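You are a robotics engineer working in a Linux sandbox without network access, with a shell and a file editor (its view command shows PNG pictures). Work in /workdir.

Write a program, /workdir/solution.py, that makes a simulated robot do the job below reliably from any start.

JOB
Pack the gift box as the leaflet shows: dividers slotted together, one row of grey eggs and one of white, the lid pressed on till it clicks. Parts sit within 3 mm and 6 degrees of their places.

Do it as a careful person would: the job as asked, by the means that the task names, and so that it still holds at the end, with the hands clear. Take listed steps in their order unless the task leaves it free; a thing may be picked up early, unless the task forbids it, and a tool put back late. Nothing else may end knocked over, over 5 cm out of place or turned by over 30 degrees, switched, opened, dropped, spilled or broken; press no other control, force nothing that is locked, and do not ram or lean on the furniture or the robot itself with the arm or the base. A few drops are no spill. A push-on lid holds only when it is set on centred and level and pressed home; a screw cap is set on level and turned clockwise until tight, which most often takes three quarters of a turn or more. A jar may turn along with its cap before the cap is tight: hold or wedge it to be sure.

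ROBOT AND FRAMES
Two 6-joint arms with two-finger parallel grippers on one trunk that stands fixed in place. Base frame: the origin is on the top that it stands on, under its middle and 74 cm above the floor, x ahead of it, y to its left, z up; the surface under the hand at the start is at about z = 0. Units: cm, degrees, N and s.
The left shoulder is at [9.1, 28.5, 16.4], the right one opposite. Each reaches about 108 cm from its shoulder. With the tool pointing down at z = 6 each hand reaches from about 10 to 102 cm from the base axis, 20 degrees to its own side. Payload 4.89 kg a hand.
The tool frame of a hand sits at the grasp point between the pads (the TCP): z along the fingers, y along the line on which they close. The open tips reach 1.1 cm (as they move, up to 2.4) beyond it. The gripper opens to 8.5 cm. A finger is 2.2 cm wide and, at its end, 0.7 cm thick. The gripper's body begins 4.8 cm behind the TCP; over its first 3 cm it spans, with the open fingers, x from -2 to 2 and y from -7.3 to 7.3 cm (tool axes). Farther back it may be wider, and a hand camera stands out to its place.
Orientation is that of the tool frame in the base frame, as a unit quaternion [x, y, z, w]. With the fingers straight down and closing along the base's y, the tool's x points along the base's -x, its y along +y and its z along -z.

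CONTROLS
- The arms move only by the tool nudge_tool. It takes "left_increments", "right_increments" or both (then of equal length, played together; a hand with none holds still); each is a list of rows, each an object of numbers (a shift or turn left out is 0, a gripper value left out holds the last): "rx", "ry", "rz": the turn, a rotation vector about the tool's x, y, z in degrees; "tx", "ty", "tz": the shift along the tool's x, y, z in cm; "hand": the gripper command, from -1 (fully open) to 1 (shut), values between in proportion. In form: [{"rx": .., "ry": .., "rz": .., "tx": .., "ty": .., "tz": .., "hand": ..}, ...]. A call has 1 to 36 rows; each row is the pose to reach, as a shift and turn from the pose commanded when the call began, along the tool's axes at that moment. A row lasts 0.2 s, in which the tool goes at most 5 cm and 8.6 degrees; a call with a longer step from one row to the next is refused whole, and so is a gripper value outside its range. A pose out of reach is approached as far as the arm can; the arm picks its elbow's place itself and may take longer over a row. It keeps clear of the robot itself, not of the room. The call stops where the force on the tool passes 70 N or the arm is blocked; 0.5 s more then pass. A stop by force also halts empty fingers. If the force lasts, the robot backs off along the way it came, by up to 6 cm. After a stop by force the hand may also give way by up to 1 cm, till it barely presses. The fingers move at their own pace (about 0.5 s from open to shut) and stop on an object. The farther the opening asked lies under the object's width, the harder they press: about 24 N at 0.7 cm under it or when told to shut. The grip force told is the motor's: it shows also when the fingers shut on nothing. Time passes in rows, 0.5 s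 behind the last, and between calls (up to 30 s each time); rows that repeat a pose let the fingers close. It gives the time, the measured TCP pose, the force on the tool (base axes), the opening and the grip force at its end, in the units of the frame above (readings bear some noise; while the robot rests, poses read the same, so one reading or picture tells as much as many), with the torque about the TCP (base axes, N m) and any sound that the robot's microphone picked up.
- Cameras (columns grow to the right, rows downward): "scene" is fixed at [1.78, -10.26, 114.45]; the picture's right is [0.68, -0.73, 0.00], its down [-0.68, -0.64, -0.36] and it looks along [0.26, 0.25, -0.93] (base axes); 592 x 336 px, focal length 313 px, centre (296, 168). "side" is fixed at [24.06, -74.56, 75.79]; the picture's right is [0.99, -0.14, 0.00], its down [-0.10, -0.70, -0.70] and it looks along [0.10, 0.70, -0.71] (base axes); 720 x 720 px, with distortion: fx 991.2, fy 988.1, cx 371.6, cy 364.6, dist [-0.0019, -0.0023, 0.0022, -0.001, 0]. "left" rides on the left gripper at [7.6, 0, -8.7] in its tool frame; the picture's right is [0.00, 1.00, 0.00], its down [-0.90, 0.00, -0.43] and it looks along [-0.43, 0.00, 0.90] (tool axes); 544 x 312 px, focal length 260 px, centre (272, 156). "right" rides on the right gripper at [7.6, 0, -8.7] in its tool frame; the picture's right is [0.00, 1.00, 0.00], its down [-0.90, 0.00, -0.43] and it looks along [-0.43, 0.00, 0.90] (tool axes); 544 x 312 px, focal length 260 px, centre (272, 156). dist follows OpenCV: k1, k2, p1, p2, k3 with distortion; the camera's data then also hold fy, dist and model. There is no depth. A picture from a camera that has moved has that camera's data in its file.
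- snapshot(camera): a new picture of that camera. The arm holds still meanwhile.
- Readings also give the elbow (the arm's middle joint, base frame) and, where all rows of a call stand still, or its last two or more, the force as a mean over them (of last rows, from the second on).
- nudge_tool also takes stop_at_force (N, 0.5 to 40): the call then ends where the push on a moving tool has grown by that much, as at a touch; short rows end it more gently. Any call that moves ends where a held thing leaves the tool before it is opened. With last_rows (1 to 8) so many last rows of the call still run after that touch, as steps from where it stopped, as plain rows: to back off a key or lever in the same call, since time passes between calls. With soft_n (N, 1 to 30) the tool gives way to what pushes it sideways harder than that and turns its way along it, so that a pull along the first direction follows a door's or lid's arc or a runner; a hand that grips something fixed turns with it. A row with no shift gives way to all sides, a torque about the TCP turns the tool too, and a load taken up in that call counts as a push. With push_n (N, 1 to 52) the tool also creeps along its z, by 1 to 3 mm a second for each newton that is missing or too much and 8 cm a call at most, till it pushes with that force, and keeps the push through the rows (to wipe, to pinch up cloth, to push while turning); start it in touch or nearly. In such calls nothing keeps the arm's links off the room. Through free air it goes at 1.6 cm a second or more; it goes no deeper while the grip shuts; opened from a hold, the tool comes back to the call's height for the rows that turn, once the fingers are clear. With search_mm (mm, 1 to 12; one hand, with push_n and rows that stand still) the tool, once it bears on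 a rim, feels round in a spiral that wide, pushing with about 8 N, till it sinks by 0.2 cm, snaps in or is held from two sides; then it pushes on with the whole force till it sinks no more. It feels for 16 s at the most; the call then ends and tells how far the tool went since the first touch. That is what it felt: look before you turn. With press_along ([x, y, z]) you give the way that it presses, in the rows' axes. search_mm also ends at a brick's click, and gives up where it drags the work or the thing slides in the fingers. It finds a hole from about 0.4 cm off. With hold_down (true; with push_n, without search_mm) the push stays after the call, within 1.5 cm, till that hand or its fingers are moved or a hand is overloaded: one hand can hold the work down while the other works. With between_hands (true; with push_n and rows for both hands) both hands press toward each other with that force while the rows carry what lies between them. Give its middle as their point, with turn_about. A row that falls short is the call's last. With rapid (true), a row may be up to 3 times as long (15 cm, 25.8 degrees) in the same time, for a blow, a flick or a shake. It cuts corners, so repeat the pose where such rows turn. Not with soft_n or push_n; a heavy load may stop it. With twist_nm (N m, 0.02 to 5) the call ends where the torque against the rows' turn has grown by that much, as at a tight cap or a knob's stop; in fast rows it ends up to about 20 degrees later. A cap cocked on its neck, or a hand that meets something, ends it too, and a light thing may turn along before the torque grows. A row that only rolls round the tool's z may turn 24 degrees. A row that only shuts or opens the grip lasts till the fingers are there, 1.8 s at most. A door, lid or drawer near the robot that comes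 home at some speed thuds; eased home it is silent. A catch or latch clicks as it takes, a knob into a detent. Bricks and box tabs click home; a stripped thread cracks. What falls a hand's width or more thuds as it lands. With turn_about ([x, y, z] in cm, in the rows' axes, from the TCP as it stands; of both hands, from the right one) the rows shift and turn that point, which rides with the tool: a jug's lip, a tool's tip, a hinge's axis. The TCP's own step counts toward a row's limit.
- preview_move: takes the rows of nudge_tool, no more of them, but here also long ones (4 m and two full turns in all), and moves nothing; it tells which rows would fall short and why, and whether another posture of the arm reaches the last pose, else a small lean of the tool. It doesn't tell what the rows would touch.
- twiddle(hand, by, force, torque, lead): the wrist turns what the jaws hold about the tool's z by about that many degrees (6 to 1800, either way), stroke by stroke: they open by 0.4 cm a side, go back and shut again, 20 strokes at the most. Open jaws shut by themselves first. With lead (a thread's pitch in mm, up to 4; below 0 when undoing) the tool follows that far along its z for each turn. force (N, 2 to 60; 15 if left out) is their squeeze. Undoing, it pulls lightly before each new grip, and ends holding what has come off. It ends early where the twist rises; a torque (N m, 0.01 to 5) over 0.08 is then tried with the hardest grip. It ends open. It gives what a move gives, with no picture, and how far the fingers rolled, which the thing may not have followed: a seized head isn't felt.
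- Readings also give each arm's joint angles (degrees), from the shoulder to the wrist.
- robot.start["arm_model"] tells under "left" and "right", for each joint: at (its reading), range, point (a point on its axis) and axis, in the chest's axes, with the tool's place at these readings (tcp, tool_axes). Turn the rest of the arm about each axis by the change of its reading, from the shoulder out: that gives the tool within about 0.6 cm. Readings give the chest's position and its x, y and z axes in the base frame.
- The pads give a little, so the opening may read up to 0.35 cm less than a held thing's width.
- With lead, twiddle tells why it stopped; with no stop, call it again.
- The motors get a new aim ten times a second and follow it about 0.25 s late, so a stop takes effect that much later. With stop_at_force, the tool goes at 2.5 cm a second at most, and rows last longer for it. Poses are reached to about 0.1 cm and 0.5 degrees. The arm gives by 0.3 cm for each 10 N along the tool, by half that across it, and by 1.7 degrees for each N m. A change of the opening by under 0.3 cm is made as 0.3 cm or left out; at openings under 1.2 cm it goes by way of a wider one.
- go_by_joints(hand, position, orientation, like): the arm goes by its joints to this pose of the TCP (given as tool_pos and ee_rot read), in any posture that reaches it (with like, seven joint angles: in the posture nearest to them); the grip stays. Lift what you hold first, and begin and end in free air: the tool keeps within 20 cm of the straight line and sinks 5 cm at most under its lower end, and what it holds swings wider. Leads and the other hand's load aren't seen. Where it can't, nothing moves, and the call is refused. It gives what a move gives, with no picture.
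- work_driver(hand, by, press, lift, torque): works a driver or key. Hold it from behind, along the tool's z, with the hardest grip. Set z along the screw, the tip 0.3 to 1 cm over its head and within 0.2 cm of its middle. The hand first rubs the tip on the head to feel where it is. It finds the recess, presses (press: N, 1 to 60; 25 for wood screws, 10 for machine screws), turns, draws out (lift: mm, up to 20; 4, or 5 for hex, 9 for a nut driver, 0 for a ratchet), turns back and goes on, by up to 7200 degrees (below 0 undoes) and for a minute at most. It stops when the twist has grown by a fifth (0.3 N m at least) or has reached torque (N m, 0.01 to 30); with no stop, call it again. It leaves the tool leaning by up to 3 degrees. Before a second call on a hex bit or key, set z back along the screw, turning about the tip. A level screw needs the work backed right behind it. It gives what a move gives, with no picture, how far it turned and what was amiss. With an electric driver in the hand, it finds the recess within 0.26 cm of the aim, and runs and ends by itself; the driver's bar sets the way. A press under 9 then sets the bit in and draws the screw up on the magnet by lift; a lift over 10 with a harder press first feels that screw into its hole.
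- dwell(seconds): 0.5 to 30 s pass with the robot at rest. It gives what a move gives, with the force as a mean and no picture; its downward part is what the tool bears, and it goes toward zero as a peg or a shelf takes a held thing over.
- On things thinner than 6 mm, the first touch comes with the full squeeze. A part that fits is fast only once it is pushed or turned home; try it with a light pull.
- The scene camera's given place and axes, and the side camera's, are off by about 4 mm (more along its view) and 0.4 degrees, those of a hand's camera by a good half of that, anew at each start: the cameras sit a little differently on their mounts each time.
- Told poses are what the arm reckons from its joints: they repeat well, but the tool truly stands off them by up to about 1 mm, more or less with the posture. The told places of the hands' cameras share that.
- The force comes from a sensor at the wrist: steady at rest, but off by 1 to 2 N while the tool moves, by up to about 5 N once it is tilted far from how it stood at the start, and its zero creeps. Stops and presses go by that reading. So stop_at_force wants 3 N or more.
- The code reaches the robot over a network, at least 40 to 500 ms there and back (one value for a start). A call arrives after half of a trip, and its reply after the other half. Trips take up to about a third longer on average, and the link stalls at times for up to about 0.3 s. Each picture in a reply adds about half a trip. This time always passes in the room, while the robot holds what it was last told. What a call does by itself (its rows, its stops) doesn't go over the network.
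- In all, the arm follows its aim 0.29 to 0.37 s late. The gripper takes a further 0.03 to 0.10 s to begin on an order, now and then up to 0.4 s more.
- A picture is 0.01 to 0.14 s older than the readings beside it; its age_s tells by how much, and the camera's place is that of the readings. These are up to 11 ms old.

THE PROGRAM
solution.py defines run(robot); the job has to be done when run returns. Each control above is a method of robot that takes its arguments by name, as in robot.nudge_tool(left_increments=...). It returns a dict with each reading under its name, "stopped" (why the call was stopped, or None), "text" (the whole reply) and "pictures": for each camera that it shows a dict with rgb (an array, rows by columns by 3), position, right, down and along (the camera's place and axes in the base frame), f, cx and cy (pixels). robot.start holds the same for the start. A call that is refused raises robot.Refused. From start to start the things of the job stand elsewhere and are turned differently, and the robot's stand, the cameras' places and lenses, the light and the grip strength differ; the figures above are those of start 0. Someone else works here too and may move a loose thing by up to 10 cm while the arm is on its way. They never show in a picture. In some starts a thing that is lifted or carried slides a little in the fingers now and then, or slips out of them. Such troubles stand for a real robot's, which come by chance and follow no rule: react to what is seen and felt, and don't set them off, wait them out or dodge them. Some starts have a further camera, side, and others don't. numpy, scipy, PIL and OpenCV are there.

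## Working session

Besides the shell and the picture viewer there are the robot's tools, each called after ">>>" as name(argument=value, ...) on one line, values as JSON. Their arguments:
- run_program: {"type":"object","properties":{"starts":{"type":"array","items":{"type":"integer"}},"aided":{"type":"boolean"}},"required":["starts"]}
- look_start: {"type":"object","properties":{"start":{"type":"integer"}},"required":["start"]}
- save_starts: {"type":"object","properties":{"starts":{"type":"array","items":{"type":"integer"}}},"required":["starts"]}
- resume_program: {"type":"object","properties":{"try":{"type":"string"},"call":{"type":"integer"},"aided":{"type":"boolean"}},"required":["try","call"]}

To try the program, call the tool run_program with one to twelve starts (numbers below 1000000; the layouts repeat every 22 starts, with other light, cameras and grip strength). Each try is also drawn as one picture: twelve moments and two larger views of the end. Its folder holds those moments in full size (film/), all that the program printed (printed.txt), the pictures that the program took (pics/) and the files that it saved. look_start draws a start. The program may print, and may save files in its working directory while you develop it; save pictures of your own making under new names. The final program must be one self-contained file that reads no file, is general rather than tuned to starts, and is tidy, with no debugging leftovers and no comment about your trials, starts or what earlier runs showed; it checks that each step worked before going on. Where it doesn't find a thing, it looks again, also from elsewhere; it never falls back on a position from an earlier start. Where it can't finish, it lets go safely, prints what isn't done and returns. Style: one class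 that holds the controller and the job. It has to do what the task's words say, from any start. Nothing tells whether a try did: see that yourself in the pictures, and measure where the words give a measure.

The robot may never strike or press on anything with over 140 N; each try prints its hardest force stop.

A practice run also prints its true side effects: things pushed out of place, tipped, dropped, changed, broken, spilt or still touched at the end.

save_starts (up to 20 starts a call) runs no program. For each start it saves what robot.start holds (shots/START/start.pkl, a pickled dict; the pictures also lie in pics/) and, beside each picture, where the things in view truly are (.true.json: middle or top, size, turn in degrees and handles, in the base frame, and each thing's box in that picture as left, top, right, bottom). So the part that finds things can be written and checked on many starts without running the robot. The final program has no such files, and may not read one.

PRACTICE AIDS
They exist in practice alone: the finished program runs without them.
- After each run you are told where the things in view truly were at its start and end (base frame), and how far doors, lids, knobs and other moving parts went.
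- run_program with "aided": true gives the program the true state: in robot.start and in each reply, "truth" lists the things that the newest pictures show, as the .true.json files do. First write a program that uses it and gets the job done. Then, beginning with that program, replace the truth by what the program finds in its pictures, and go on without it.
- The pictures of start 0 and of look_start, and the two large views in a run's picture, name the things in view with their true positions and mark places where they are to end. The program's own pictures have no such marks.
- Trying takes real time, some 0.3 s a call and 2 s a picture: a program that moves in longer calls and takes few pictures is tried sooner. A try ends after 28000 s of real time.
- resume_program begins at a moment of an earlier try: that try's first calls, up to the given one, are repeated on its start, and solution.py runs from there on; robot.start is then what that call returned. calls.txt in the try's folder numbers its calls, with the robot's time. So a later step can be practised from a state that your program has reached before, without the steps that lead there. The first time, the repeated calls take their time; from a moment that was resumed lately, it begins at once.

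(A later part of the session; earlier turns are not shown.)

```bash
cd /workdir; mkdir -p dev; cat > dev/summ.py <<'E'
import pickle,json,glob,os
import numpy as np
for s in range(40):
    d=pickle.load(open(f'shots/{s}/start.pkl','rb'))
    th={}
    for f in glob.glob(f'shots/{s}/pics/*.true.json'):
        for t in json.load(open(f))['things']:
            th[(t['name'],tuple(t['centre']))]=t
    print('==',s,list(d['pictures']),d['left_tool_pos'],d['right_tool_pos'],d['chest position'],'scene',d['pictures']['scene']['position'],d['pictures']['scene']['f'],d['pictures']['scene']['rgb'].shape, d['pictures']['left']['f'],d['pictures']['left']['rgb'].shape)
    if s<22:
      for k,t in sorted(th.items()):
        print('   ',t['name'],t['centre'],t['size'],t['yaw'],t['tilt'])
E
python3 dev/summ.py
```

```text
== 0 ['scene', 'right', 'left', 'side'] [62.91, 41.29, 32.6] [53.85, -15.8, 31.81] [0.01, 0.01, 16.38] scene [  1.78 -10.26 114.45] 313.4 (336, 592, 3) 260.3 (312, 544, 3)
    clear lid [15.2, -26.8, 3.1] [19.8, 11.3, 6.2] 163.0 0
    divider stand [44.7, -25.2, 1.0] [8.0, 12.0, 1.9] -87.0 0
    gift box [30.4, 0.1, 1.7] [19.8, 11.3, 3.4] 103.0 0
    grey duck egg [7.9, 26.6, 2.3] [5.5, 4.5, 4.5] 161.0 0
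    grey duck egg [34.9, 40.1, 2.3] [5.5, 4.5, 4.5] -92.0 0
    grey duck egg [45.5, 26.6, 2.3] [5.5, 4.5, 4.5] 21.0 0
    leaflet [64.1, 0.0, 13.3] [42.0, 19.3, 26.5] -90.0 0
    long divider [48.9, -25.0, 2.4] [18.5, 0.3, 2.8] -87.0 0
    short divider [40.5, -25.4, 2.4] [10.0, 0.3, 2.8] -87.0 0
    short divider [44.7, -25.2, 2.4] [10.0, 0.3, 2.8] -87.0 0
    white duck egg [16.9, 16.0, 2.3] [5.5, 4.5, 4.5] 25.0 0
    white duck egg [21.4, 45.3, 2.3] [5.5, 4.5, 4.5] -128.0 0
    white duck egg [44.7, 5.4, 2.3] [5.5, 4.5, 4.5] 56.0 0
== 1 ['scene', 'right', 'left', 'side'] [55.47, 23.92, 24.91] [60.88, -32.84, 33.7] [0.01, 0.01, 16.4] scene [ -6.98  -6.64 112.07] 299.1 (336, 592, 3) 260.3 (312, 544, 3)
    clear lid [16.4, -24.7, 3.1] [19.8, 11.3, 6.2] -29.0 0
    divider stand [40.1, -29.5, 1.0] [8.0, 12.0, 1.9] -90.0 0
    egg flat [27.2, 22.0, 0.6] [23.0, 15.0, 1.1] -90.0 0
    gift box [28.3, -1.4, 1.7] [19.8, 11.3, 3.4] 2.0 0
    grey duck egg [10.6, -7.8, 2.3] [5.5, 4.5, 4.5] -10.0 0
    grey duck egg [27.0, 39.6, 2.3] [5.5, 4.5, 4.5] 31.0 0
    grey duck egg [39.9, 25.4, 2.3] [5.5, 4.5, 4.5] 89.0 120
    leaflet [58.6, -2.6, 13.3] [42.0, 19.3, 26.5] -89.0 0
    long divider [44.3, -29.5, 2.4] [18.5, 0.3, 2.8] -90.0 0
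    short divider [35.9, -29.5, 2.4] [10.0, 0.3, 2.8] -90.0 0
    short divider [40.1, -29.5, 2.4] [10.0, 0.3, 2.8] -90.0 0
    white duck egg [36.0, -14.0, 2.3] [5.5, 4.5, 4.5] -46.0 0
    white duck egg [43.3, 21.6, 2.3] [5.5, 4.5, 4.5] -57.0 0
    white duck egg [44.0, 34.5, 2.3] [5.5, 4.5, 4.5] 26.0 0
== 2 ['scene', 'right', 'left', 'side'] [59.17, 47.5, 29.27] [54.71, -12.53, 26.79] [0.0, -0.01, 16.41] scene [  2.07  -4.49 105.96] 336.6 (336, 592, 3) 260.3 (312, 544, 3)
    clear lid [20.9, -23.4, 3.1] [19.8, 11.3, 6.2] 30.0 0
    divider stand [46.2, -19.8, 1.0] [8.0, 12.0, 1.9] -101.0 0
    egg flat [32.2, 27.0, 0.6] [23.0, 15.0, 1.1] -90.0 0
    gift box [39.0, -0.1, 1.7] [19.8, 11.3, 3.4] 87.0 0
    grey duck egg [28.0, 28.0, 2.7] [5.5, 4.5, 4.5] 28.0 4
    grey duck egg [48.8, 21.1, 2.3] [5.5, 4.5, 4.5] 85.0 0
    grey duck egg [50.1, 33.3, 2.3] [5.5, 4.5, 4.5] -168.0 0
    leaflet [64.4, 5.3, 13.3] [42.0, 19.3, 26.5] -90.0 0
    long divider [50.4, -20.6, 2.4] [18.5, 0.3, 2.8] -101.0 0
    short divider [42.1, -19.0, 2.4] [10.0, 0.3, 2.8] -101.0 0
    short divider [46.2, -19.8, 2.4] [10.0, 0.3, 2.8] -101.0 0
    white duck egg [18.8, 10.7, 2.3] [5.5, 4.5, 4.5] -26.0 0
    white duck egg [25.9, 2.3, 2.3] [5.5, 4.5, 4.5] -21.0 0
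    white duck egg [34.3, 44.3, 2.3] [5.5, 4.5, 4.5] 149.0 0
== 3 ['scene', 'right', 'left', 'side'] [55.91, 4.65, 32.88] [65.37, -28.26, 27.23] [-0.01, -0.0, 16.41] scene [ 1.0070e+01 -1.0000e-02  1.1145e+02] 278.8 (336, 592, 3) 260.3 (312, 544, 3)
    clear lid [25.4, -40.1, 3.1] [19.8, 11.3, 6.2] -40.0 0
    divider stand [44.8, -32.0, 1.0] [8.0, 12.0, 1.9] -88.0 0
    egg flat [32.2, 17.0, 0.6] [23.0, 15.0, 1.1] -90.0 0
    gift box [33.4, -4.1, 1.7] [19.8, 11.3, 3.4] 178.0 0
    grey duck egg [11.9, 23.1, 2.3] [5.5, 4.5, 4.5] 127.0 0
    grey duck egg [18.7, 3.2, 2.3] [5.5, 4.5, 4.5] 86.0 0
    grey duck egg [43.3, 35.4, 2.3] [5.5, 4.5, 4.5] 123.0 0
    leaflet [63.7, -7.1, 13.3] [42.0, 19.3, 26.5] -93.0 0
    long divider [49.0, -31.8, 2.4] [18.5, 0.3, 2.8] -88.0 0
    short divider [40.6, -32.1, 2.4] [10.0, 0.3, 2.8] -88.0 0
    short divider [44.8, -32.0, 2.4] [10.0, 0.3, 2.8] -88.0 0
    white duck egg [10.9, 8.5, 2.3] [5.5, 4.5, 4.5] -77.0 0
    white duck egg [33.5, -25.0, 2.3] [5.5, 4.5, 4.5] -6.0 0
    white duck egg [47.5, 6.7, 2.3] [5.5, 4.5, 4.5] -17.0 0
== 4 ['scene', 'right', 'left', 'side'] [51.85, 21.46, 33.09] [61.71, -21.69, 28.34] [0.01, -0.01, 16.39] scene [ -1.19  -9.82 108.95] 359.4 (336, 592, 3) 260.3 (312, 544, 3)
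    clear lid [10.0, -16.5, 3.1] [19.8, 11.3, 6.2] 28.0 0
    divider stand [44.7, -22.4, 1.0] [8.0, 12.0, 1.9] -75.0 0
    egg flat [32.2, 27.0, 0.6] [23.0, 15.0, 1.1] -90.0 0
    gift box [32.9, -3.8, 1.7] [19.8, 11.3, 3.4] -88.0 0
    grey duck egg [19.4, 0.9, 2.3] [5.5, 4.5, 4.5] 96.0 0
    grey duck egg [32.7, 46.7, 2.3] [5.5, 4.5, 4.5] -81.0 0
    grey duck egg [45.6, 11.1, 2.3] [5.5, 4.5, 4.5] -59.0 0
    leaflet [63.2, 0.8, 13.3] [42.0, 19.3, 26.5] -90.0 0
    long divider [48.7, -21.2, 2.4] [18.5, 0.3, 2.8] -75.0 0
    short divider [40.6, -23.5, 2.4] [10.0, 0.3, 2.8] -75.0 0
    short divider [44.7, -22.4, 2.4] [10.0, 0.3, 2.8] -75.0 0
    white duck egg [9.9, 17.6, 2.3] [5.5, 4.5, 4.5] -168.0 0
    white duck egg [11.1, 6.9, 2.3] [5.5, 4.5, 4.5] -62.0 0
    white duck egg [46.2, -0.2, 2.3] [5.5, 4.5, 4.5] -105.0 0
== 5 ['scene', 'right', 'left', 'side'] [52.91, 18.64, 30.03] [55.3, -26.01, 24.25] [-0.01, -0.01, 16.39] scene [  6.84  -8.13 109.42] 373.2 (336, 592, 3) 260.3 (312, 544, 3)
    clear lid [23.5, -38.7, 3.1] [19.8, 11.3, 6.2] -89.0 0
    divider stand [40.6, -36.0, 1.0] [8.0, 12.0, 1.9] -79.0 0
    egg flat [32.2, 17.0, 0.6] [23.0, 15.0, 1.1] -90.0 0
    gift box [25.4, -12.9, 1.7] [19.8, 11.3, 3.4] -156.0 0
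    grey duck egg [14.7, 15.9, 2.3] [5.5, 4.5, 4.5] -61.0 0
    grey duck egg [28.5, 9.5, 2.7] [5.5, 4.5, 4.5] -90.0 0
    grey duck egg [40.0, 34.7, 2.3] [5.5, 4.5, 4.5] 100.0 0
    leaflet [62.5, -10.6, 13.3] [42.0, 19.3, 26.5] -87.0 0
    long divider [44.7, -35.2, 2.4] [18.5, 0.3, 2.8] -79.0 0
    short divider [36.5, -36.7, 2.4] [10.0, 0.3, 2.8] -79.0 0
    short divider [40.6, -36.0, 2.4] [10.0, 0.3, 2.8] -79.0 0
    white duck egg [18.3, 29.9, 2.3] [5.5, 4.5, 4.5] 49.0 0
    white duck egg [43.8, -9.7, 2.3] [5.5, 4.5, 4.5] -20.0 0
    white duck egg [48.8, 16.3, 2.3] [5.5, 4.5, 4.5] -112.0 0
== 6 ['scene', 'right', 'left', 'side'] [54.83, 36.97, 31.54] [55.04, -10.89, 29.72] [-0.0, 0.01, 16.39] scene [  9.53   2.46 109.19] 365.4 (336, 592, 3) 260.3 (312, 544, 3)
    clear lid [22.0, -25.1, 3.1] [19.8, 11.3, 6.2] -115.0 0
    divider stand [45.5, -19.1, 1.0] [8.0, 12.0, 1.9] -79.0 0
    egg flat [33.3, 22.5, 0.6] [23.0, 15.0, 1.1] -90.0 0
    gift box [23.2, -3.3, 1.7] [19.8, 11.3, 3.4] -1.0 0
    grey duck egg [19.5, 20.4, 2.3] [5.5, 4.5, 4.5] 154.0 0
    grey duck egg [21.1, 12.4, 2.3] [5.5, 4.5, 4.5] -76.0 0
    grey duck egg [36.4, 28.9, 2.7] [5.5, 4.5, 4.5] -101.0 5
    leaflet [64.1, 0.0, 13.3] [42.0, 19.3, 26.5] -90.0 0
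    long divider [49.6, -18.3, 2.4] [18.5, 0.3, 2.8] -79.0 0
    short divider [41.4, -19.9, 2.4] [10.0, 0.3, 2.8] -79.0 0
    short divider [45.5, -19.1, 2.4] [10.0, 0.3, 2.8] -79.0 0
    white duck egg [40.5, 0.7, 2.3] [5.5, 4.5, 4.5] -159.0 0
    white duck egg [47.5, 36.7, 2.3] [5.5, 4.5, 4.5] -167.0 0
    white duck egg [47.6, 23.1, 2.3] [5.5, 4.5, 4.5] 55.0 0
== 7 ['scene', 'right', 'left', 'side'] [54.62, 12.69, 24.35] [50.75, -23.9, 29.5] [0.02, 0.01, 16.41] scene [ -7.87   9.11 100.74] 313.5 (336, 592, 3) 260.3 (312, 544, 3)
    clear lid [7.3, -18.1, 3.1] [19.8, 11.3, 6.2] 163.0 0
    divider stand [36.1, -24.0, 1.0] [8.0, 12.0, 1.9] -77.0 0
    egg flat [22.2, 27.0, 0.6] [23.0, 15.0, 1.1] -90.0 0
    gift box [24.4, -1.5, 1.7] [19.8, 11.3, 3.4] 0.0 0
    grey duck egg [5.0, 9.4, 2.3] [5.5, 4.5, 4.5] 174.0 0
    grey duck egg [5.2, 17.8, 2.3] [5.5, 4.5, 4.5] -167.0 0
    grey duck egg [22.0, 10.4, 2.3] [5.5, 4.5, 4.5] -169.0 0
    leaflet [54.5, 1.0, 13.3] [42.0, 19.3, 26.5] -90.0 0
    long divider [40.1, -23.1, 2.4] [18.5, 0.3, 2.8] -77.0 0
    short divider [32.0, -24.9, 2.4] [10.0, 0.3, 2.8] -77.0 0
    short divider [36.1, -24.0, 2.4] [10.0, 0.3, 2.8] -77.0 0
    white duck egg [-4.6, 20.3, 2.3] [5.5, 4.5, 4.5] -81.0 0
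    white duck egg [36.8, 19.8, 2.3] [5.5, 4.5, 4.5] -60.0 0
    white duck egg [40.2, 5.7, 2.3] [5.5, 4.5, 4.5] -169.0 0
== 8 ['scene', 'right', 'left', 'side'] [44.03, 42.91, 33.51] [47.39, 2.49, 32.21] [0.0, 0.0, 16.41] scene [-13.7  -10.6  102.59] 421.0 (336, 592, 3) 260.3 (312, 544, 3)
    clear lid [19.8, -20.3, 3.1] [19.8, 11.3, 6.2] 81.0 0
    divider stand [44.2, -14.0, 1.0] [8.0, 12.0, 1.9] -90.0 0
    egg flat [32.2, 37.0, 0.6] [23.0, 15.0, 1.1] -90.0 0
    gift box [22.5, 4.4, 1.7] [19.8, 11.3, 3.4] 114.0 0
    grey duck egg [36.5, 29.8, 2.7] [5.5, 4.5, 4.5] -146.0 5
    grey duck egg [36.6, 45.1, 2.7] [5.5, 4.5, 4.5] 144.0 5
    grey duck egg [47.2, 34.4, 2.3] [5.5, 4.5, 4.5] 170.0 0
    leaflet [61.6, 7.1, 13.3] [42.0, 19.3, 26.5] -90.0 0
    long divider [48.4, -14.0, 2.4] [18.5, 0.3, 2.8] -90.0 0
    short divider [40.0, -14.0, 2.4] [10.0, 0.3, 2.8] -90.0 0
    short divider [44.2, -14.0, 2.4] [10.0, 0.3, 2.8] -90.0 0
    white duck egg [9.4, 25.0, 2.3] [5.5, 4.5, 4.5] -86.0 0
    white duck egg [39.3, 18.1, 2.3] [5.5, 4.5, 4.5] -26.0 0
    white duck egg [44.2, 2.7, 2.3] [5.5, 4.5, 4.5] -49.0 0
== 9 ['scene', 'right', 'left', 'side'] [54.82, 43.28, 33.37] [55.6, -7.26, 29.06] [0.02, 0.0, 16.39] scene [ -1.14   0.86 105.17] 392.5 (336, 592, 3) 260.3 (312, 544, 3)
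    clear lid [18.8, -18.6, 3.1] [19.8, 11.3, 6.2] -83.0 0
    divider stand [41.5, -22.3, 1.0] [8.0, 12.0, 1.9] -83.0 0
    egg flat [32.2, 27.0, 0.6] [23.0, 15.0, 1.1] -90.0 0
    gift box [40.0, 0.1, 1.7] [19.8, 11.3, 3.4] -12.0 0
    grey duck egg [5.3, 16.1, 2.3] [5.5, 4.5, 4.5] -96.0 0
    grey duck egg [22.1, 5.9, 2.3] [5.5, 4.5, 4.5] 101.0 0
    grey duck egg [51.0, 30.4, 2.3] [5.5, 4.5, 4.5] 63.0 0
    leaflet [63.4, 0.8, 13.3] [42.0, 19.3, 26.5] -91.0 0
    long divider [45.7, -21.8, 2.4] [18.5, 0.3, 2.8] -83.0 0
    short divider [37.4, -22.9, 2.4] [10.0, 0.3, 2.8] -83.0 0
    short divider [41.5, -22.3, 2.4] [10.0, 0.3, 2.8] -83.0 0
    white duck egg [35.8, 12.9, 2.3] [5.5, 4.5, 4.5] -174.0 0
    white duck egg [45.8, 13.8, 2.3] [5.5, 4.5, 4.5] 63.0 0
    white duck egg [47.1, 42.1, 2.3] [5.5, 4.5, 4.5] 104.0 0
== 10 ['scene', 'right', 'left', 'side'] [59.47, 27.83, 32.79] [64.24, -27.11, 27.83] [0.0, 0.01, 16.4] scene [  3.91   2.12 113.13] 314.3 (336, 592, 3) 260.3 (312, 544, 3)
    clear lid [16.7, -19.6, 3.1] [19.8, 11.3, 6.2] -1.0 0
    divider stand [48.1, -17.3, 1.0] [8.0, 12.0, 1.9] -103.0 0
    egg flat [32.2, 37.0, 0.6] [23.0, 15.0, 1.1] -90.0 0
    gift box [19.0, 1.6, 1.7] [19.8, 11.3, 3.4] 3.0 0
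    grey duck egg [12.8, 21.9, 2.3] [5.5, 4.5, 4.5] -121.0 0
    grey duck egg [20.5, 32.2, 2.3] [5.5, 4.5, 4.5] 111.0 115
    grey duck egg [42.9, 4.8, 2.3] [5.5, 4.5, 4.5] -68.0 0
    leaflet [62.3, 14.7, 13.3] [42.0, 19.3, 26.5] -92.0 0
    long divider [52.2, -18.2, 2.4] [18.5, 0.3, 2.8] -103.0 0
    short divider [44.0, -16.3, 2.4] [10.0, 0.3, 2.8] -103.0 0
    short divider [48.1, -17.3, 2.4] [10.0, 0.3, 2.8] -103.0 0
    white duck egg [34.9, 15.8, 2.3] [5.5, 4.5, 4.5] -137.0 0
    white duck egg [44.4, 26.4, 2.3] [5.5, 4.5, 4.5] 118.0 0
    white duck egg [45.5, 47.6, 2.3] [5.5, 4.5, 4.5] 107.0 0
== 11 ['scene', 'right', 'left', 'side'] [53.62, 16.56, 31.66] [51.35, -28.23, 27.23] [-0.01, 0.01, 16.4] scene [ -6.11   7.87 108.5 ] 369.6 (336, 592, 3) 260.3 (312, 544, 3)
    clear lid [22.6, -38.6, 3.1] [19.8, 11.3, 6.2] 84.0 0
    divider stand [38.2, -31.4, 1.0] [8.0, 12.0, 1.9] -73.0 0
    egg flat [27.2, 22.0, 0.6] [23.0, 15.0, 1.1] -90.0 0
    gift box [26.2, -5.0, 1.7] [19.8, 11.3, 3.4] -90.0 0
    grey duck egg [13.1, -1.1, 2.3] [5.5, 4.5, 4.5] 82.0 0
    grey duck egg [39.6, 40.2, 2.3] [5.5, 4.5, 4.5] 172.0 0
    grey duck egg [46.7, 26.1, 2.3] [5.5, 4.5, 4.5] 111.0 0
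    leaflet [56.6, -2.1, 13.3] [42.0, 19.3, 26.5] -90.0 0
    long divider [42.2, -30.2, 2.4] [18.5, 0.3, 2.8] -73.0 0
    short divider [34.2, -32.6, 2.4] [10.0, 0.3, 2.8] -73.0 0
    short divider [38.2, -31.4, 2.4] [10.0, 0.3, 2.8] -73.0 0
    white duck egg [17.1, 12.2, 2.3] [5.5, 4.5, 4.5] 89.0 0
    white duck egg [37.9, -9.5, 2.3] [5.5, 4.5, 4.5] -84.0 0
    white duck egg [39.9, 4.1, 2.3] [5.5, 4.5, 4.5] 67.0 0
== 12 ['scene', 'right', 'left', 'side'] [47.21, 42.48, 30.54] [38.66, 2.97, 34.04] [0.0, 0.01, 16.39] scene [ -7.44  41.47 139.25] 461.6 (336, 592, 3) 260.3 (312, 544, 3)
    clear lid [20.3, -17.8, 3.1] [19.8, 11.3, 6.2] -135.0 0
    divider stand [43.8, -15.9, 1.0] [8.0, 12.0, 1.9] -88.0 0
    egg flat [32.2, 37.0, 0.6] [23.0, 15.0, 1.1] -90.0 0
    gift box [29.3, 10.9, 1.7] [19.8, 11.3, 3.4] 152.0 0
    grey duck egg [21.5, 32.9, 2.3] [5.5, 4.5, 4.5] 130.0 0
    grey duck egg [44.6, 42.7, 2.3] [5.5, 4.5, 4.5] -90.0 0
    grey duck egg [47.1, 23.7, 2.3] [5.5, 4.5, 4.5] 86.0 0
    leaflet [64.4, 12.6, 13.3] [42.0, 19.3, 26.5] -90.0 0
    long divider [48.0, -15.7, 2.4] [18.5, 0.3, 2.8] -88.0 0
    short divider [39.6, -16.0, 2.4] [10.0, 0.3, 2.8] -88.0 0
    short divider [43.8, -15.9, 2.4] [10.0, 0.3, 2.8] -88.0 0
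    white duck egg [29.5, 54.3, 2.3] [5.5, 4.5, 4.5] 160.0 0
    white duck egg [47.5, 35.6, 2.3] [5.5, 4.5, 4.5] 6.0 0
    white duck egg [48.7, 2.1, 2.3] [5.5, 4.5, 4.5] 172.0 0
== 13 ['scene', 'right', 'left', 'side'] [56.01, 43.42, 24.67] [55.69, -6.14, 24.58] [0.02, -0.01, 16.38] scene [  8.09   9.25 113.44] 311.0 (336, 592, 3) 260.3 (312, 544, 3)
    clear lid [12.3, -21.3, 3.1] [19.8, 11.3, 6.2] -88.0 0
    divider stand [40.9, -18.3, 1.0] [8.0, 12.0, 1.9] -107.0 0
    egg flat [36.2, 37.5, 0.6] [23.0, 15.0, 1.1] -72.0 0
    gift box [27.3, 5.0, 1.7] [19.8, 11.3, 3.4] -88.0 0
    grey duck egg [13.3, 19.1, 2.3] [5.5, 4.5, 4.5] -40.0 0
    grey duck egg [38.5, 13.8, 2.3] [5.5, 4.5, 4.5] 74.0 0
    grey duck egg [39.2, 39.4, 2.7] [5.5, 4.5, 4.5] 19.0 0
    leaflet [63.8, 9.2, 13.3] [42.0, 19.3, 26.5] -91.0 0
    long divider [45.0, -19.5, 2.4] [18.5, 0.3, 2.8] -107.0 0
    short divider [36.9, -17.0, 2.4] [10.0, 0.3, 2.8] -107.0 0
    short divider [40.9, -18.3, 2.4] [10.0, 0.3, 2.8] -107.0 0
    white duck egg [18.9, 27.4, 2.3] [5.5, 4.5, 4.5] -180.0 0
    white duck egg [41.9, 19.6, 2.3] [5.5, 4.5, 4.5] -25.0 150
    white duck egg [42.2, 5.9, 2.3] [5.5, 4.5, 4.5] 165.0 0
== 14 ['scene', 'right', 'left', 'side'] [50.73, 34.81, 35.0] [54.11, -14.8, 25.0] [0.0, 0.01, 16.39] scene [  7.24  -6.88 110.96] 371.4 (336, 592, 3) 260.3 (312, 544, 3)
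    clear lid [17.1, -17.0, 3.1] [19.8, 11.3, 6.2] -104.0 0
    divider stand [43.4, -21.4, 1.0] [8.0, 12.0, 1.9] -76.0 0
    egg flat [32.2, 32.0, 0.6] [23.0, 15.0, 1.1] -90.0 0
    gift box [34.7, 2.3, 1.7] [19.8, 11.3, 3.4] 102.0 0
    grey duck egg [15.3, 6.5, 2.3] [5.5, 4.5, 4.5] 175.0 0
    grey duck egg [43.2, 27.8, 2.3] [5.5, 4.5, 4.5] -112.0 0
    grey duck egg [45.5, 40.5, 2.3] [5.5, 4.5, 4.5] 51.0 0
    leaflet [62.1, 7.9, 13.3] [42.0, 19.3, 26.5] -88.0 0
    long divider [47.5, -20.4, 2.4] [18.5, 0.3, 2.8] -76.0 0
    short divider [39.3, -22.4, 2.4] [10.0, 0.3, 2.8] -76.0 0
    short divider [43.4, -21.4, 2.4] [10.0, 0.3, 2.8] -76.0 0
    white duck egg [13.0, 29.6, 2.3] [5.5, 4.5, 4.5] 96.0 31
    white duck egg [20.5, 16.0, 2.3] [5.5, 4.5, 4.5] 95.0 0
    white duck egg [41.8, 50.2, 2.3] [5.5, 4.5, 4.5] -48.0 0
== 15 ['scene', 'right', 'left', 'side'] [58.81, 18.34, 32.04] [59.97, -29.99, 25.56] [0.01, -0.0, 16.4] scene [ -4.29 -15.27 111.67] 426.7 (336, 592, 3) 260.3 (312, 544, 3)
    clear lid [19.8, -23.6, 3.1] [19.8, 11.3, 6.2] 33.0 0
    divider stand [44.2, -24.0, 1.0] [8.0, 12.0, 1.9] -90.0 0
    egg flat [32.2, 27.0, 0.6] [23.0, 15.0, 1.1] -90.0 0
    gift box [32.5, -0.6, 1.7] [19.8, 11.3, 3.4] -94.0 0
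    grey duck egg [18.4, -6.1, 2.3] [5.5, 4.5, 4.5] 82.0 0
    grey duck egg [29.7, 44.4, 2.3] [5.5, 4.5, 4.5] 46.0 0
    grey duck egg [43.9, -0.3, 2.3] [5.5, 4.5, 4.5] -57.0 0
    leaflet [61.7, -11.1, 13.3] [42.0, 19.3, 26.5] -89.0 0
    long divider [48.4, -24.0, 2.4] [18.5, 0.3, 2.8] -90.0 0
    short divider [40.0, -24.0, 2.4] [10.0, 0.3, 2.8] -90.0 0
    short divider [44.2, -24.0, 2.4] [10.0, 0.3, 2.8] -90.0 0
    white duck egg [7.5, 26.7, 2.3] [5.5, 4.5, 4.5] 112.0 0
    white duck egg [45.8, 9.1, 2.3] [5.5, 4.5, 4.5] -165.0 0
    white duck egg [50.0, 17.7, 2.3] [5.5, 4.5, 4.5] -75.0 0
== 16 ['scene', 'right', 'left', 'side'] [48.51, 28.17, 27.23] [55.21, -9.91, 29.38] [0.01, -0.03, 16.4] scene [  2.51   8.73 112.11] 407.6 (336, 592, 3) 260.3 (312, 544, 3)
    clear lid [12.2, -20.3, 3.1] [19.8, 11.3, 6.2] 67.0 0
    divider stand [43.4, -18.5, 1.0] [8.0, 12.0, 1.9] -105.0 0
    egg flat [32.2, 37.0, 0.6] [23.0, 15.0, 1.1] -90.0 0
    gift box [30.3, 5.3, 1.7] [19.8, 11.3, 3.4] -89.0 0
    grey duck egg [18.8, 15.2, 2.3] [5.5, 4.5, 4.5] 127.0 0
    grey duck egg [42.3, 8.1, 2.3] [5.5, 4.5, 4.5] -129.0 0
    grey duck egg [45.4, 24.2, 2.3] [5.5, 4.5, 4.5] 126.0 0
    leaflet [63.1, 9.1, 13.3] [42.0, 19.3, 26.5] -89.0 0
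    long divider [47.4, -19.5, 2.4] [18.5, 0.3, 2.8] -105.0 0
    short divider [39.3, -17.4, 2.4] [10.0, 0.3, 2.8] -105.0 0
    short divider [43.4, -18.5, 2.4] [10.0, 0.3, 2.8] -105.0 0
    white duck egg [12.3, 24.6, 2.3] [5.5, 4.5, 4.5] 121.0 0
    white duck egg [38.4, 54.7, 2.3] [5.5, 4.5, 4.5] 150.0 0
    white duck egg [47.8, 39.0, 2.3] [5.5, 4.5, 4.5] -70.0 0
== 17 ['scene', 'right', 'left', 'side'] [45.19, 48.6, 32.76] [56.12, -0.55, 32.8] [-0.01, 0.01, 16.4] scene [ 12.15 -10.94 102.67] 312.7 (336, 592, 3) 260.3 (312, 544, 3)
    clear lid [15.0, -11.5, 3.1] [19.8, 11.3, 6.2] 106.0 0
    divider stand [38.4, -13.2, 1.0] [8.0, 12.0, 1.9] -88.0 0
    egg flat [33.0, 38.5, 0.6] [23.0, 15.0, 1.1] -104.0 0
    gift box [40.2, 7.3, 1.7] [19.8, 11.3, 3.4] 1.0 0
    grey duck egg [14.8, 51.5, 2.3] [5.5, 4.5, 4.5] -12.0 0
    grey duck egg [15.4, 21.2, 2.3] [5.5, 4.5, 4.5] -157.0 0
    grey duck egg [21.8, 30.7, 2.3] [5.5, 4.5, 4.5] 143.0 0
    leaflet [64.1, 9.4, 13.3] [42.0, 19.3, 26.5] -92.0 0
    long divider [42.6, -13.1, 2.4] [18.5, 0.3, 2.8] -88.0 0
    short divider [34.2, -13.4, 2.4] [10.0, 0.3, 2.8] -88.0 0
    short divider [38.4, -13.2, 2.4] [10.0, 0.3, 2.8] -88.0 0
    white duck egg [21.3, 5.9, 2.3] [5.5, 4.5, 4.5] -86.0 0
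    white duck egg [35.0, 29.3, 2.7] [5.5, 4.5, 4.5] 103.0 5
    white duck egg [48.5, 22.9, 2.3] [5.5, 4.5, 4.5] -115.0 0
== 18 ['scene', 'right', 'left', 'side'] [60.17, 53.43, 28.42] [55.63, -7.39, 29.06] [0.01, -0.01, 16.38] scene [ -0.83   4.59 113.43] 348.4 (336, 592, 3) 260.3 (312, 544, 3)
    clear lid [11.6, -24.9, 3.1] [19.8, 11.3, 6.2] 1.0 0
    divider stand [39.0, -23.6, 1.0] [8.0, 12.0, 1.9] -88.0 0
    gift box [21.8, 1.4, 1.7] [19.8, 11.3, 3.4] 21.0 0
    grey duck egg [35.5, 46.8, 2.3] [5.5, 4.5, 4.5] 162.0 0
    grey duck egg [41.7, 7.0, 2.3] [5.5, 4.5, 4.5] -43.0 0
    grey duck egg [50.3, 26.0, 2.3] [5.5, 4.5, 4.5] 53.0 0
    leaflet [62.7, -2.4, 13.3] [42.0, 19.3, 26.5] -87.0 0
    long divider [43.2, -23.4, 2.4] [18.5, 0.3, 2.8] -88.0 0
    purple lollipop [39.4, 85.9, 5.1] [2.7, 2.7, 9.0] -90.0 2
    short divider [34.8, -23.7, 2.4] [10.0, 0.3, 2.8] -88.0 0
    short divider [39.0, -23.6, 2.4] [10.0, 0.3, 2.8] -88.0 0
    white duck egg [14.3, 18.3, 2.3] [5.5, 4.5, 4.5] -132.0 0
    white duck egg [19.0, 26.8, 2.3] [5.5, 4.5, 4.5] 167.0 0
    white duck egg [54.8, 36.7, 2.3] [5.5, 4.5, 4.5] 109.0 0
== 19 ['scene', 'right', 'left', 'side'] [52.76, 19.11, 32.46] [60.47, -18.48, 28.69] [-0.01, 0.01, 16.4] scene [ -2.37  10.6  101.84] 351.2 (336, 592, 3) 260.3 (312, 544, 3)
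    clear lid [24.4, -30.1, 3.1] [19.8, 11.3, 6.2] 115.0 0
    divider stand [42.8, -27.2, 1.0] [8.0, 12.0, 1.9] -67.0 0
    egg flat [28.2, 17.4, 0.6] [23.0, 15.0, 1.1] -92.0 0
    gift box [37.8, -3.1, 1.7] [19.8, 11.3, 3.4] 177.0 0
    grey duck egg [28.5, 39.9, 2.3] [5.5, 4.5, 4.5] -87.0 0
    grey duck egg [45.4, 19.2, 2.3] [5.5, 4.5, 4.5] 112.0 0
    grey duck egg [53.8, 22.5, 2.3] [5.5, 4.5, 4.5] 117.0 0
    leaflet [63.9, -8.1, 13.3] [42.0, 19.3, 26.5] -90.0 0
    long divider [46.7, -25.5, 2.4] [18.5, 0.3, 2.8] -67.0 0
    short divider [38.9, -28.8, 2.4] [10.0, 0.3, 2.8] -67.0 0
    short divider [42.8, -27.2, 2.4] [10.0, 0.3, 2.8] -67.0 0
    white duck egg [20.1, -8.7, 2.3] [5.5, 4.5, 4.5] 81.0 0
    white duck egg [24.2, 9.8, 2.7] [5.5, 4.5, 4.5] -60.0 0
    white duck egg [46.8, 9.6, 2.3] [5.5, 4.5, 4.5] 144.0 0
== 20 ['scene', 'right', 'left', 'side'] [55.27, 28.07, 32.61] [60.0, -28.29, 31.78] [0.01, 0.02, 16.39] scene [  9.94   1.15 107.67] 327.9 (336, 592, 3) 260.3 (312, 544, 3)
    clear lid [22.9, -29.5, 3.1] [19.8, 11.3, 6.2] -61.0 0
    divider stand [44.3, -25.3, 1.0] [8.0, 12.0, 1.9] -63.0 0
    egg flat [32.2, 27.0, 0.6] [23.0, 15.0, 1.1] -90.0 0
    gift box [21.4, -3.4, 1.7] [19.8, 11.3, 3.4] 63.0 0
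    grey duck egg [36.8, 3.9, 2.3] [5.5, 4.5, 4.5] -21.0 0
    grey duck egg [46.1, -2.0, 2.3] [5.5, 4.5, 4.5] -91.0 0
    grey duck egg [47.2, 21.7, 2.3] [5.5, 4.5, 4.5] 52.0 0
    leaflet [64.0, -3.4, 13.3] [42.0, 19.3, 26.5] -89.0 0
    long divider [48.0, -23.4, 2.4] [18.5, 0.3, 2.8] -63.0 0
    short divider [40.5, -27.2, 2.4] [10.0, 0.3, 2.8] -63.0 0
    short divider [44.3, -25.3, 2.4] [10.0, 0.3, 2.8] -63.0 0
    white duck egg [15.7, 21.6, 2.3] [5.5, 4.5, 4.5] -127.0 0
    white duck egg [36.7, -4.4, 2.3] [5.5, 4.5, 4.5] 97.0 0
    white duck egg [49.4, 34.8, 2.3] [5.5, 4.5, 4.5] 101.0 0
== 21 ['scene', 'right', 'left', 'side'] [54.71, 42.54, 24.37] [55.52, -8.08, 29.84] [-0.0, 0.01, 16.4] scene [  6.75  -3.02 114.73] 394.2 (336, 592, 3) 260.3 (312, 544, 3)
    clear lid [17.0, -21.6, 3.1] [19.8, 11.3, 6.2] 23.0 0
    divider stand [44.7, -29.2, 1.0] [8.0, 12.0, 1.9] -65.0 0
    egg flat [32.2, 27.0, 0.6] [23.0, 15.0, 1.1] -90.0 0
    gift box [38.9, 1.7, 1.7] [19.8, 11.3, 3.4] 22.0 0
    grey duck egg [14.9, 9.5, 2.3] [5.5, 4.5, 4.5] -22.0 0
    grey duck egg [30.8, 44.3, 2.3] [5.5, 4.5, 4.5] 144.0 0
    grey duck egg [43.7, 17.5, 2.3] [5.5, 4.5, 4.5] -155.0 0
    leaflet [64.1, 0.0, 13.3] [42.0, 19.3, 26.5] -90.0 0
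    long divider [48.5, -27.4, 2.4] [18.5, 0.3, 2.8] -65.0 0
    short divider [40.9, -30.9, 2.4] [10.0, 0.3, 2.8] -65.0 0
    short divider [44.7, -29.2, 2.4] [10.0, 0.3, 2.8] -65.0 0
    white duck egg [17.1, 27.8, 2.3] [5.5, 4.5, 4.5] -160.0 0
    white duck egg [23.1, -2.2, 2.3] [5.5, 4.5, 4.5] 79.0 0
    white duck egg [51.0, 35.4, 2.3] [5.5, 4.5, 4.5] -95.0 0
== 22 ['scene', 'right', 'left', 'side'] [60.98, 39.17, 28.39] [53.21, -17.78, 29.55] [-0.01, -0.01, 16.39] scene [  7.75  18.22 113.7 ] 287.2 (336, 592, 3) 260.3 (312, 544, 3)
== 23 ['scene', 'right', 'left', 'side'] [51.17, 22.98, 34.71] [54.01, -25.21, 32.22] [0.01, -0.0, 16.4] scene [ -4.7   24.3  107.77] 384.1 (336, 592, 3) 260.3 (312, 544, 3)
== 24 ['scene', 'right', 'left', 'side'] [57.71, 34.27, 26.66] [58.08, -17.36, 30.56] [0.01, 0.02, 16.4] scene [ 27.7    3.08 108.12] 407.1 (336, 592, 3) 260.3 (312, 544, 3)
== 25 ['scene', 'right', 'left', 'side'] [55.07, 10.69, 28.38] [65.25, -28.2, 27.13] [-0.01, -0.01, 16.41] scene [ 10.15   5.81 110.91] 260.5 (336, 592, 3) 260.3 (312, 544, 3)
== 26 ['scene', 'right', 'left', 'side'] [65.2, 25.1, 24.56] [57.62, -16.32, 32.47] [0.0, -0.01, 16.41] scene [  6.86 -22.74 105.75] 380.0 (336, 592, 3) 260.3 (312, 544, 3)
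== 27 ['scene', 'right', 'left', 'side'] [53.04, 18.26, 28.73] [62.16, -31.85, 29.46] [-0.0, 0.01, 16.41] scene [  3.04   6.34 108.63] 321.2 (336, 592, 3) 260.3 (312, 544, 3)
== 28 ['scene', 'right', 'left', 'side'] [53.93, 35.55, 28.34] [61.0, -18.47, 25.93] [-0.01, -0.0, 16.42] scene [ 13.57   9.03 105.16] 308.4 (336, 592, 3) 260.3 (312, 544, 3)
== 29 ['scene', 'right', 'left', 'side'] [54.16, 14.81, 27.53] [55.28, -31.44, 32.44] [0.0, 0.0, 16.4] scene [-10.26   0.77  83.82] 206.9 (336, 592, 3) 260.3 (312, 544, 3)
== 30 ['scene', 'right', 'left', 'side'] [47.66, 41.65, 24.24] [47.45, 0.1, 27.11] [0.01, -0.0, 16.4] scene [ -6.43   3.32 106.98] 353.1 (336, 592, 3) 260.3 (312, 544, 3)
== 31 ['scene', 'right', 'left', 'side'] [55.66, 31.02, 25.0] [53.92, -15.26, 30.07] [-0.01, 0.0, 16.41] scene [ 10.84 -13.48 104.23] 325.8 (336, 592, 3) 260.3 (312, 544, 3)
== 32 ['scene', 'right', 'left', 'side'] [54.3, 27.67, 27.58] [52.15, -20.73, 29.54] [0.0, -0.02, 16.4] scene [-16.   -10.02 142.12] 461.6 (336, 592, 3) 260.3 (312, 544, 3)
== 33 ['scene', 'right', 'left', 'side'] [51.74, 21.76, 32.19] [51.32, -28.21, 27.13] [0.0, -0.01, 16.4] scene [  1.97  -6.49 111.79] 382.3 (336, 592, 3) 260.3 (312, 544, 3)
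== 34 ['scene', 'right', 'left', 'side'] [42.8, 48.64, 28.67] [47.47, -0.5, 34.63] [0.0, 0.0, 16.4] scene [ 11.46   4.84 110.06] 418.4 (336, 592, 3) 260.3 (312, 544, 3)
== 35 ['scene', 'right', 'left', 'side'] [48.56, 45.75, 25.03] [55.88, -4.73, 25.31] [-0.01, 0.01, 16.4] scene [ -5.14 -11.12 104.87] 360.5 (336, 592, 3) 260.3 (312, 544, 3)
== 36 ['scene', 'right', 'left', 'side'] [66.79, 40.35, 27.59] [55.44, -8.7, 30.89] [0.0, 0.0, 16.4] scene [  4.96  -3.11 106.63] 321.5 (336, 592, 3) 260.3 (312, 544, 3)
== 37 ['scene', 'right', 'left', 'side'] [55.17, 10.18, 31.41] [54.87, -33.91, 31.04] [-0.01, -0.02, 16.39] scene [  4.34 -18.9  115.08] 461.6 (336, 592, 3) 260.3 (312, 544, 3)
== 38 ['scene', 'right', 'left', 'side'] [63.91, 40.47, 28.05] [54.41, -13.57, 26.79] [0.01, -0.01, 16.41] scene [ 18.21  12.94 112.13] 334.9 (336, 592, 3) 260.3 (312, 544, 3)
== 39 ['scene', 'right', 'left', 'side'] [42.67, 46.55, 31.36] [47.42, -0.23, 30.02] [-0.03, -0.01, 16.39] scene [ 10.31  -5.89 103.71] 338.3 (336, 592, 3) 260.3 (312, 544, 3)
```

```bash
cd /workdir; cat > dev/mont.py <<'E'
import pickle,sys,cv2,numpy as np
def mont(ims,cols):
    h,w=ims[0].shape[:2]
    while len(ims)%cols: ims.append(np.zeros_like(ims[0]))
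    return np.vstack([np.hstack(ims[i:i+cols]) for i in range(0,len(ims),cols)])
if __name__=='__main__':
    cam=sys.argv[1]; a,b=int(sys.argv[2]),int(sys.argv[3]); cols=int(sys.argv[4]); sc=float(sys.argv[5])
    ims=[]
    for s in range(a,b):
        d=pickle.load(open(f'shots/{s}/start.pkl','rb'))
        im=cv2.resize(d['pictures'][cam]['rgb'][...,::-1],None,fx=sc,fy=sc,interpolation=cv2.INTER_AREA).copy()
        cv2.putText(im,str(s),(5,20),0,0.7,(0,255,255),2)
        ims.append(im)
    cv2.imwrite(sys.argv[6],mont(ims,cols))
E
python3 dev/mont.py scene 0 12 3 1 dev/m1.png; python3 dev/mont.py side 1 10 3 0.75 dev/m2.png
```

```text
(no output)
```

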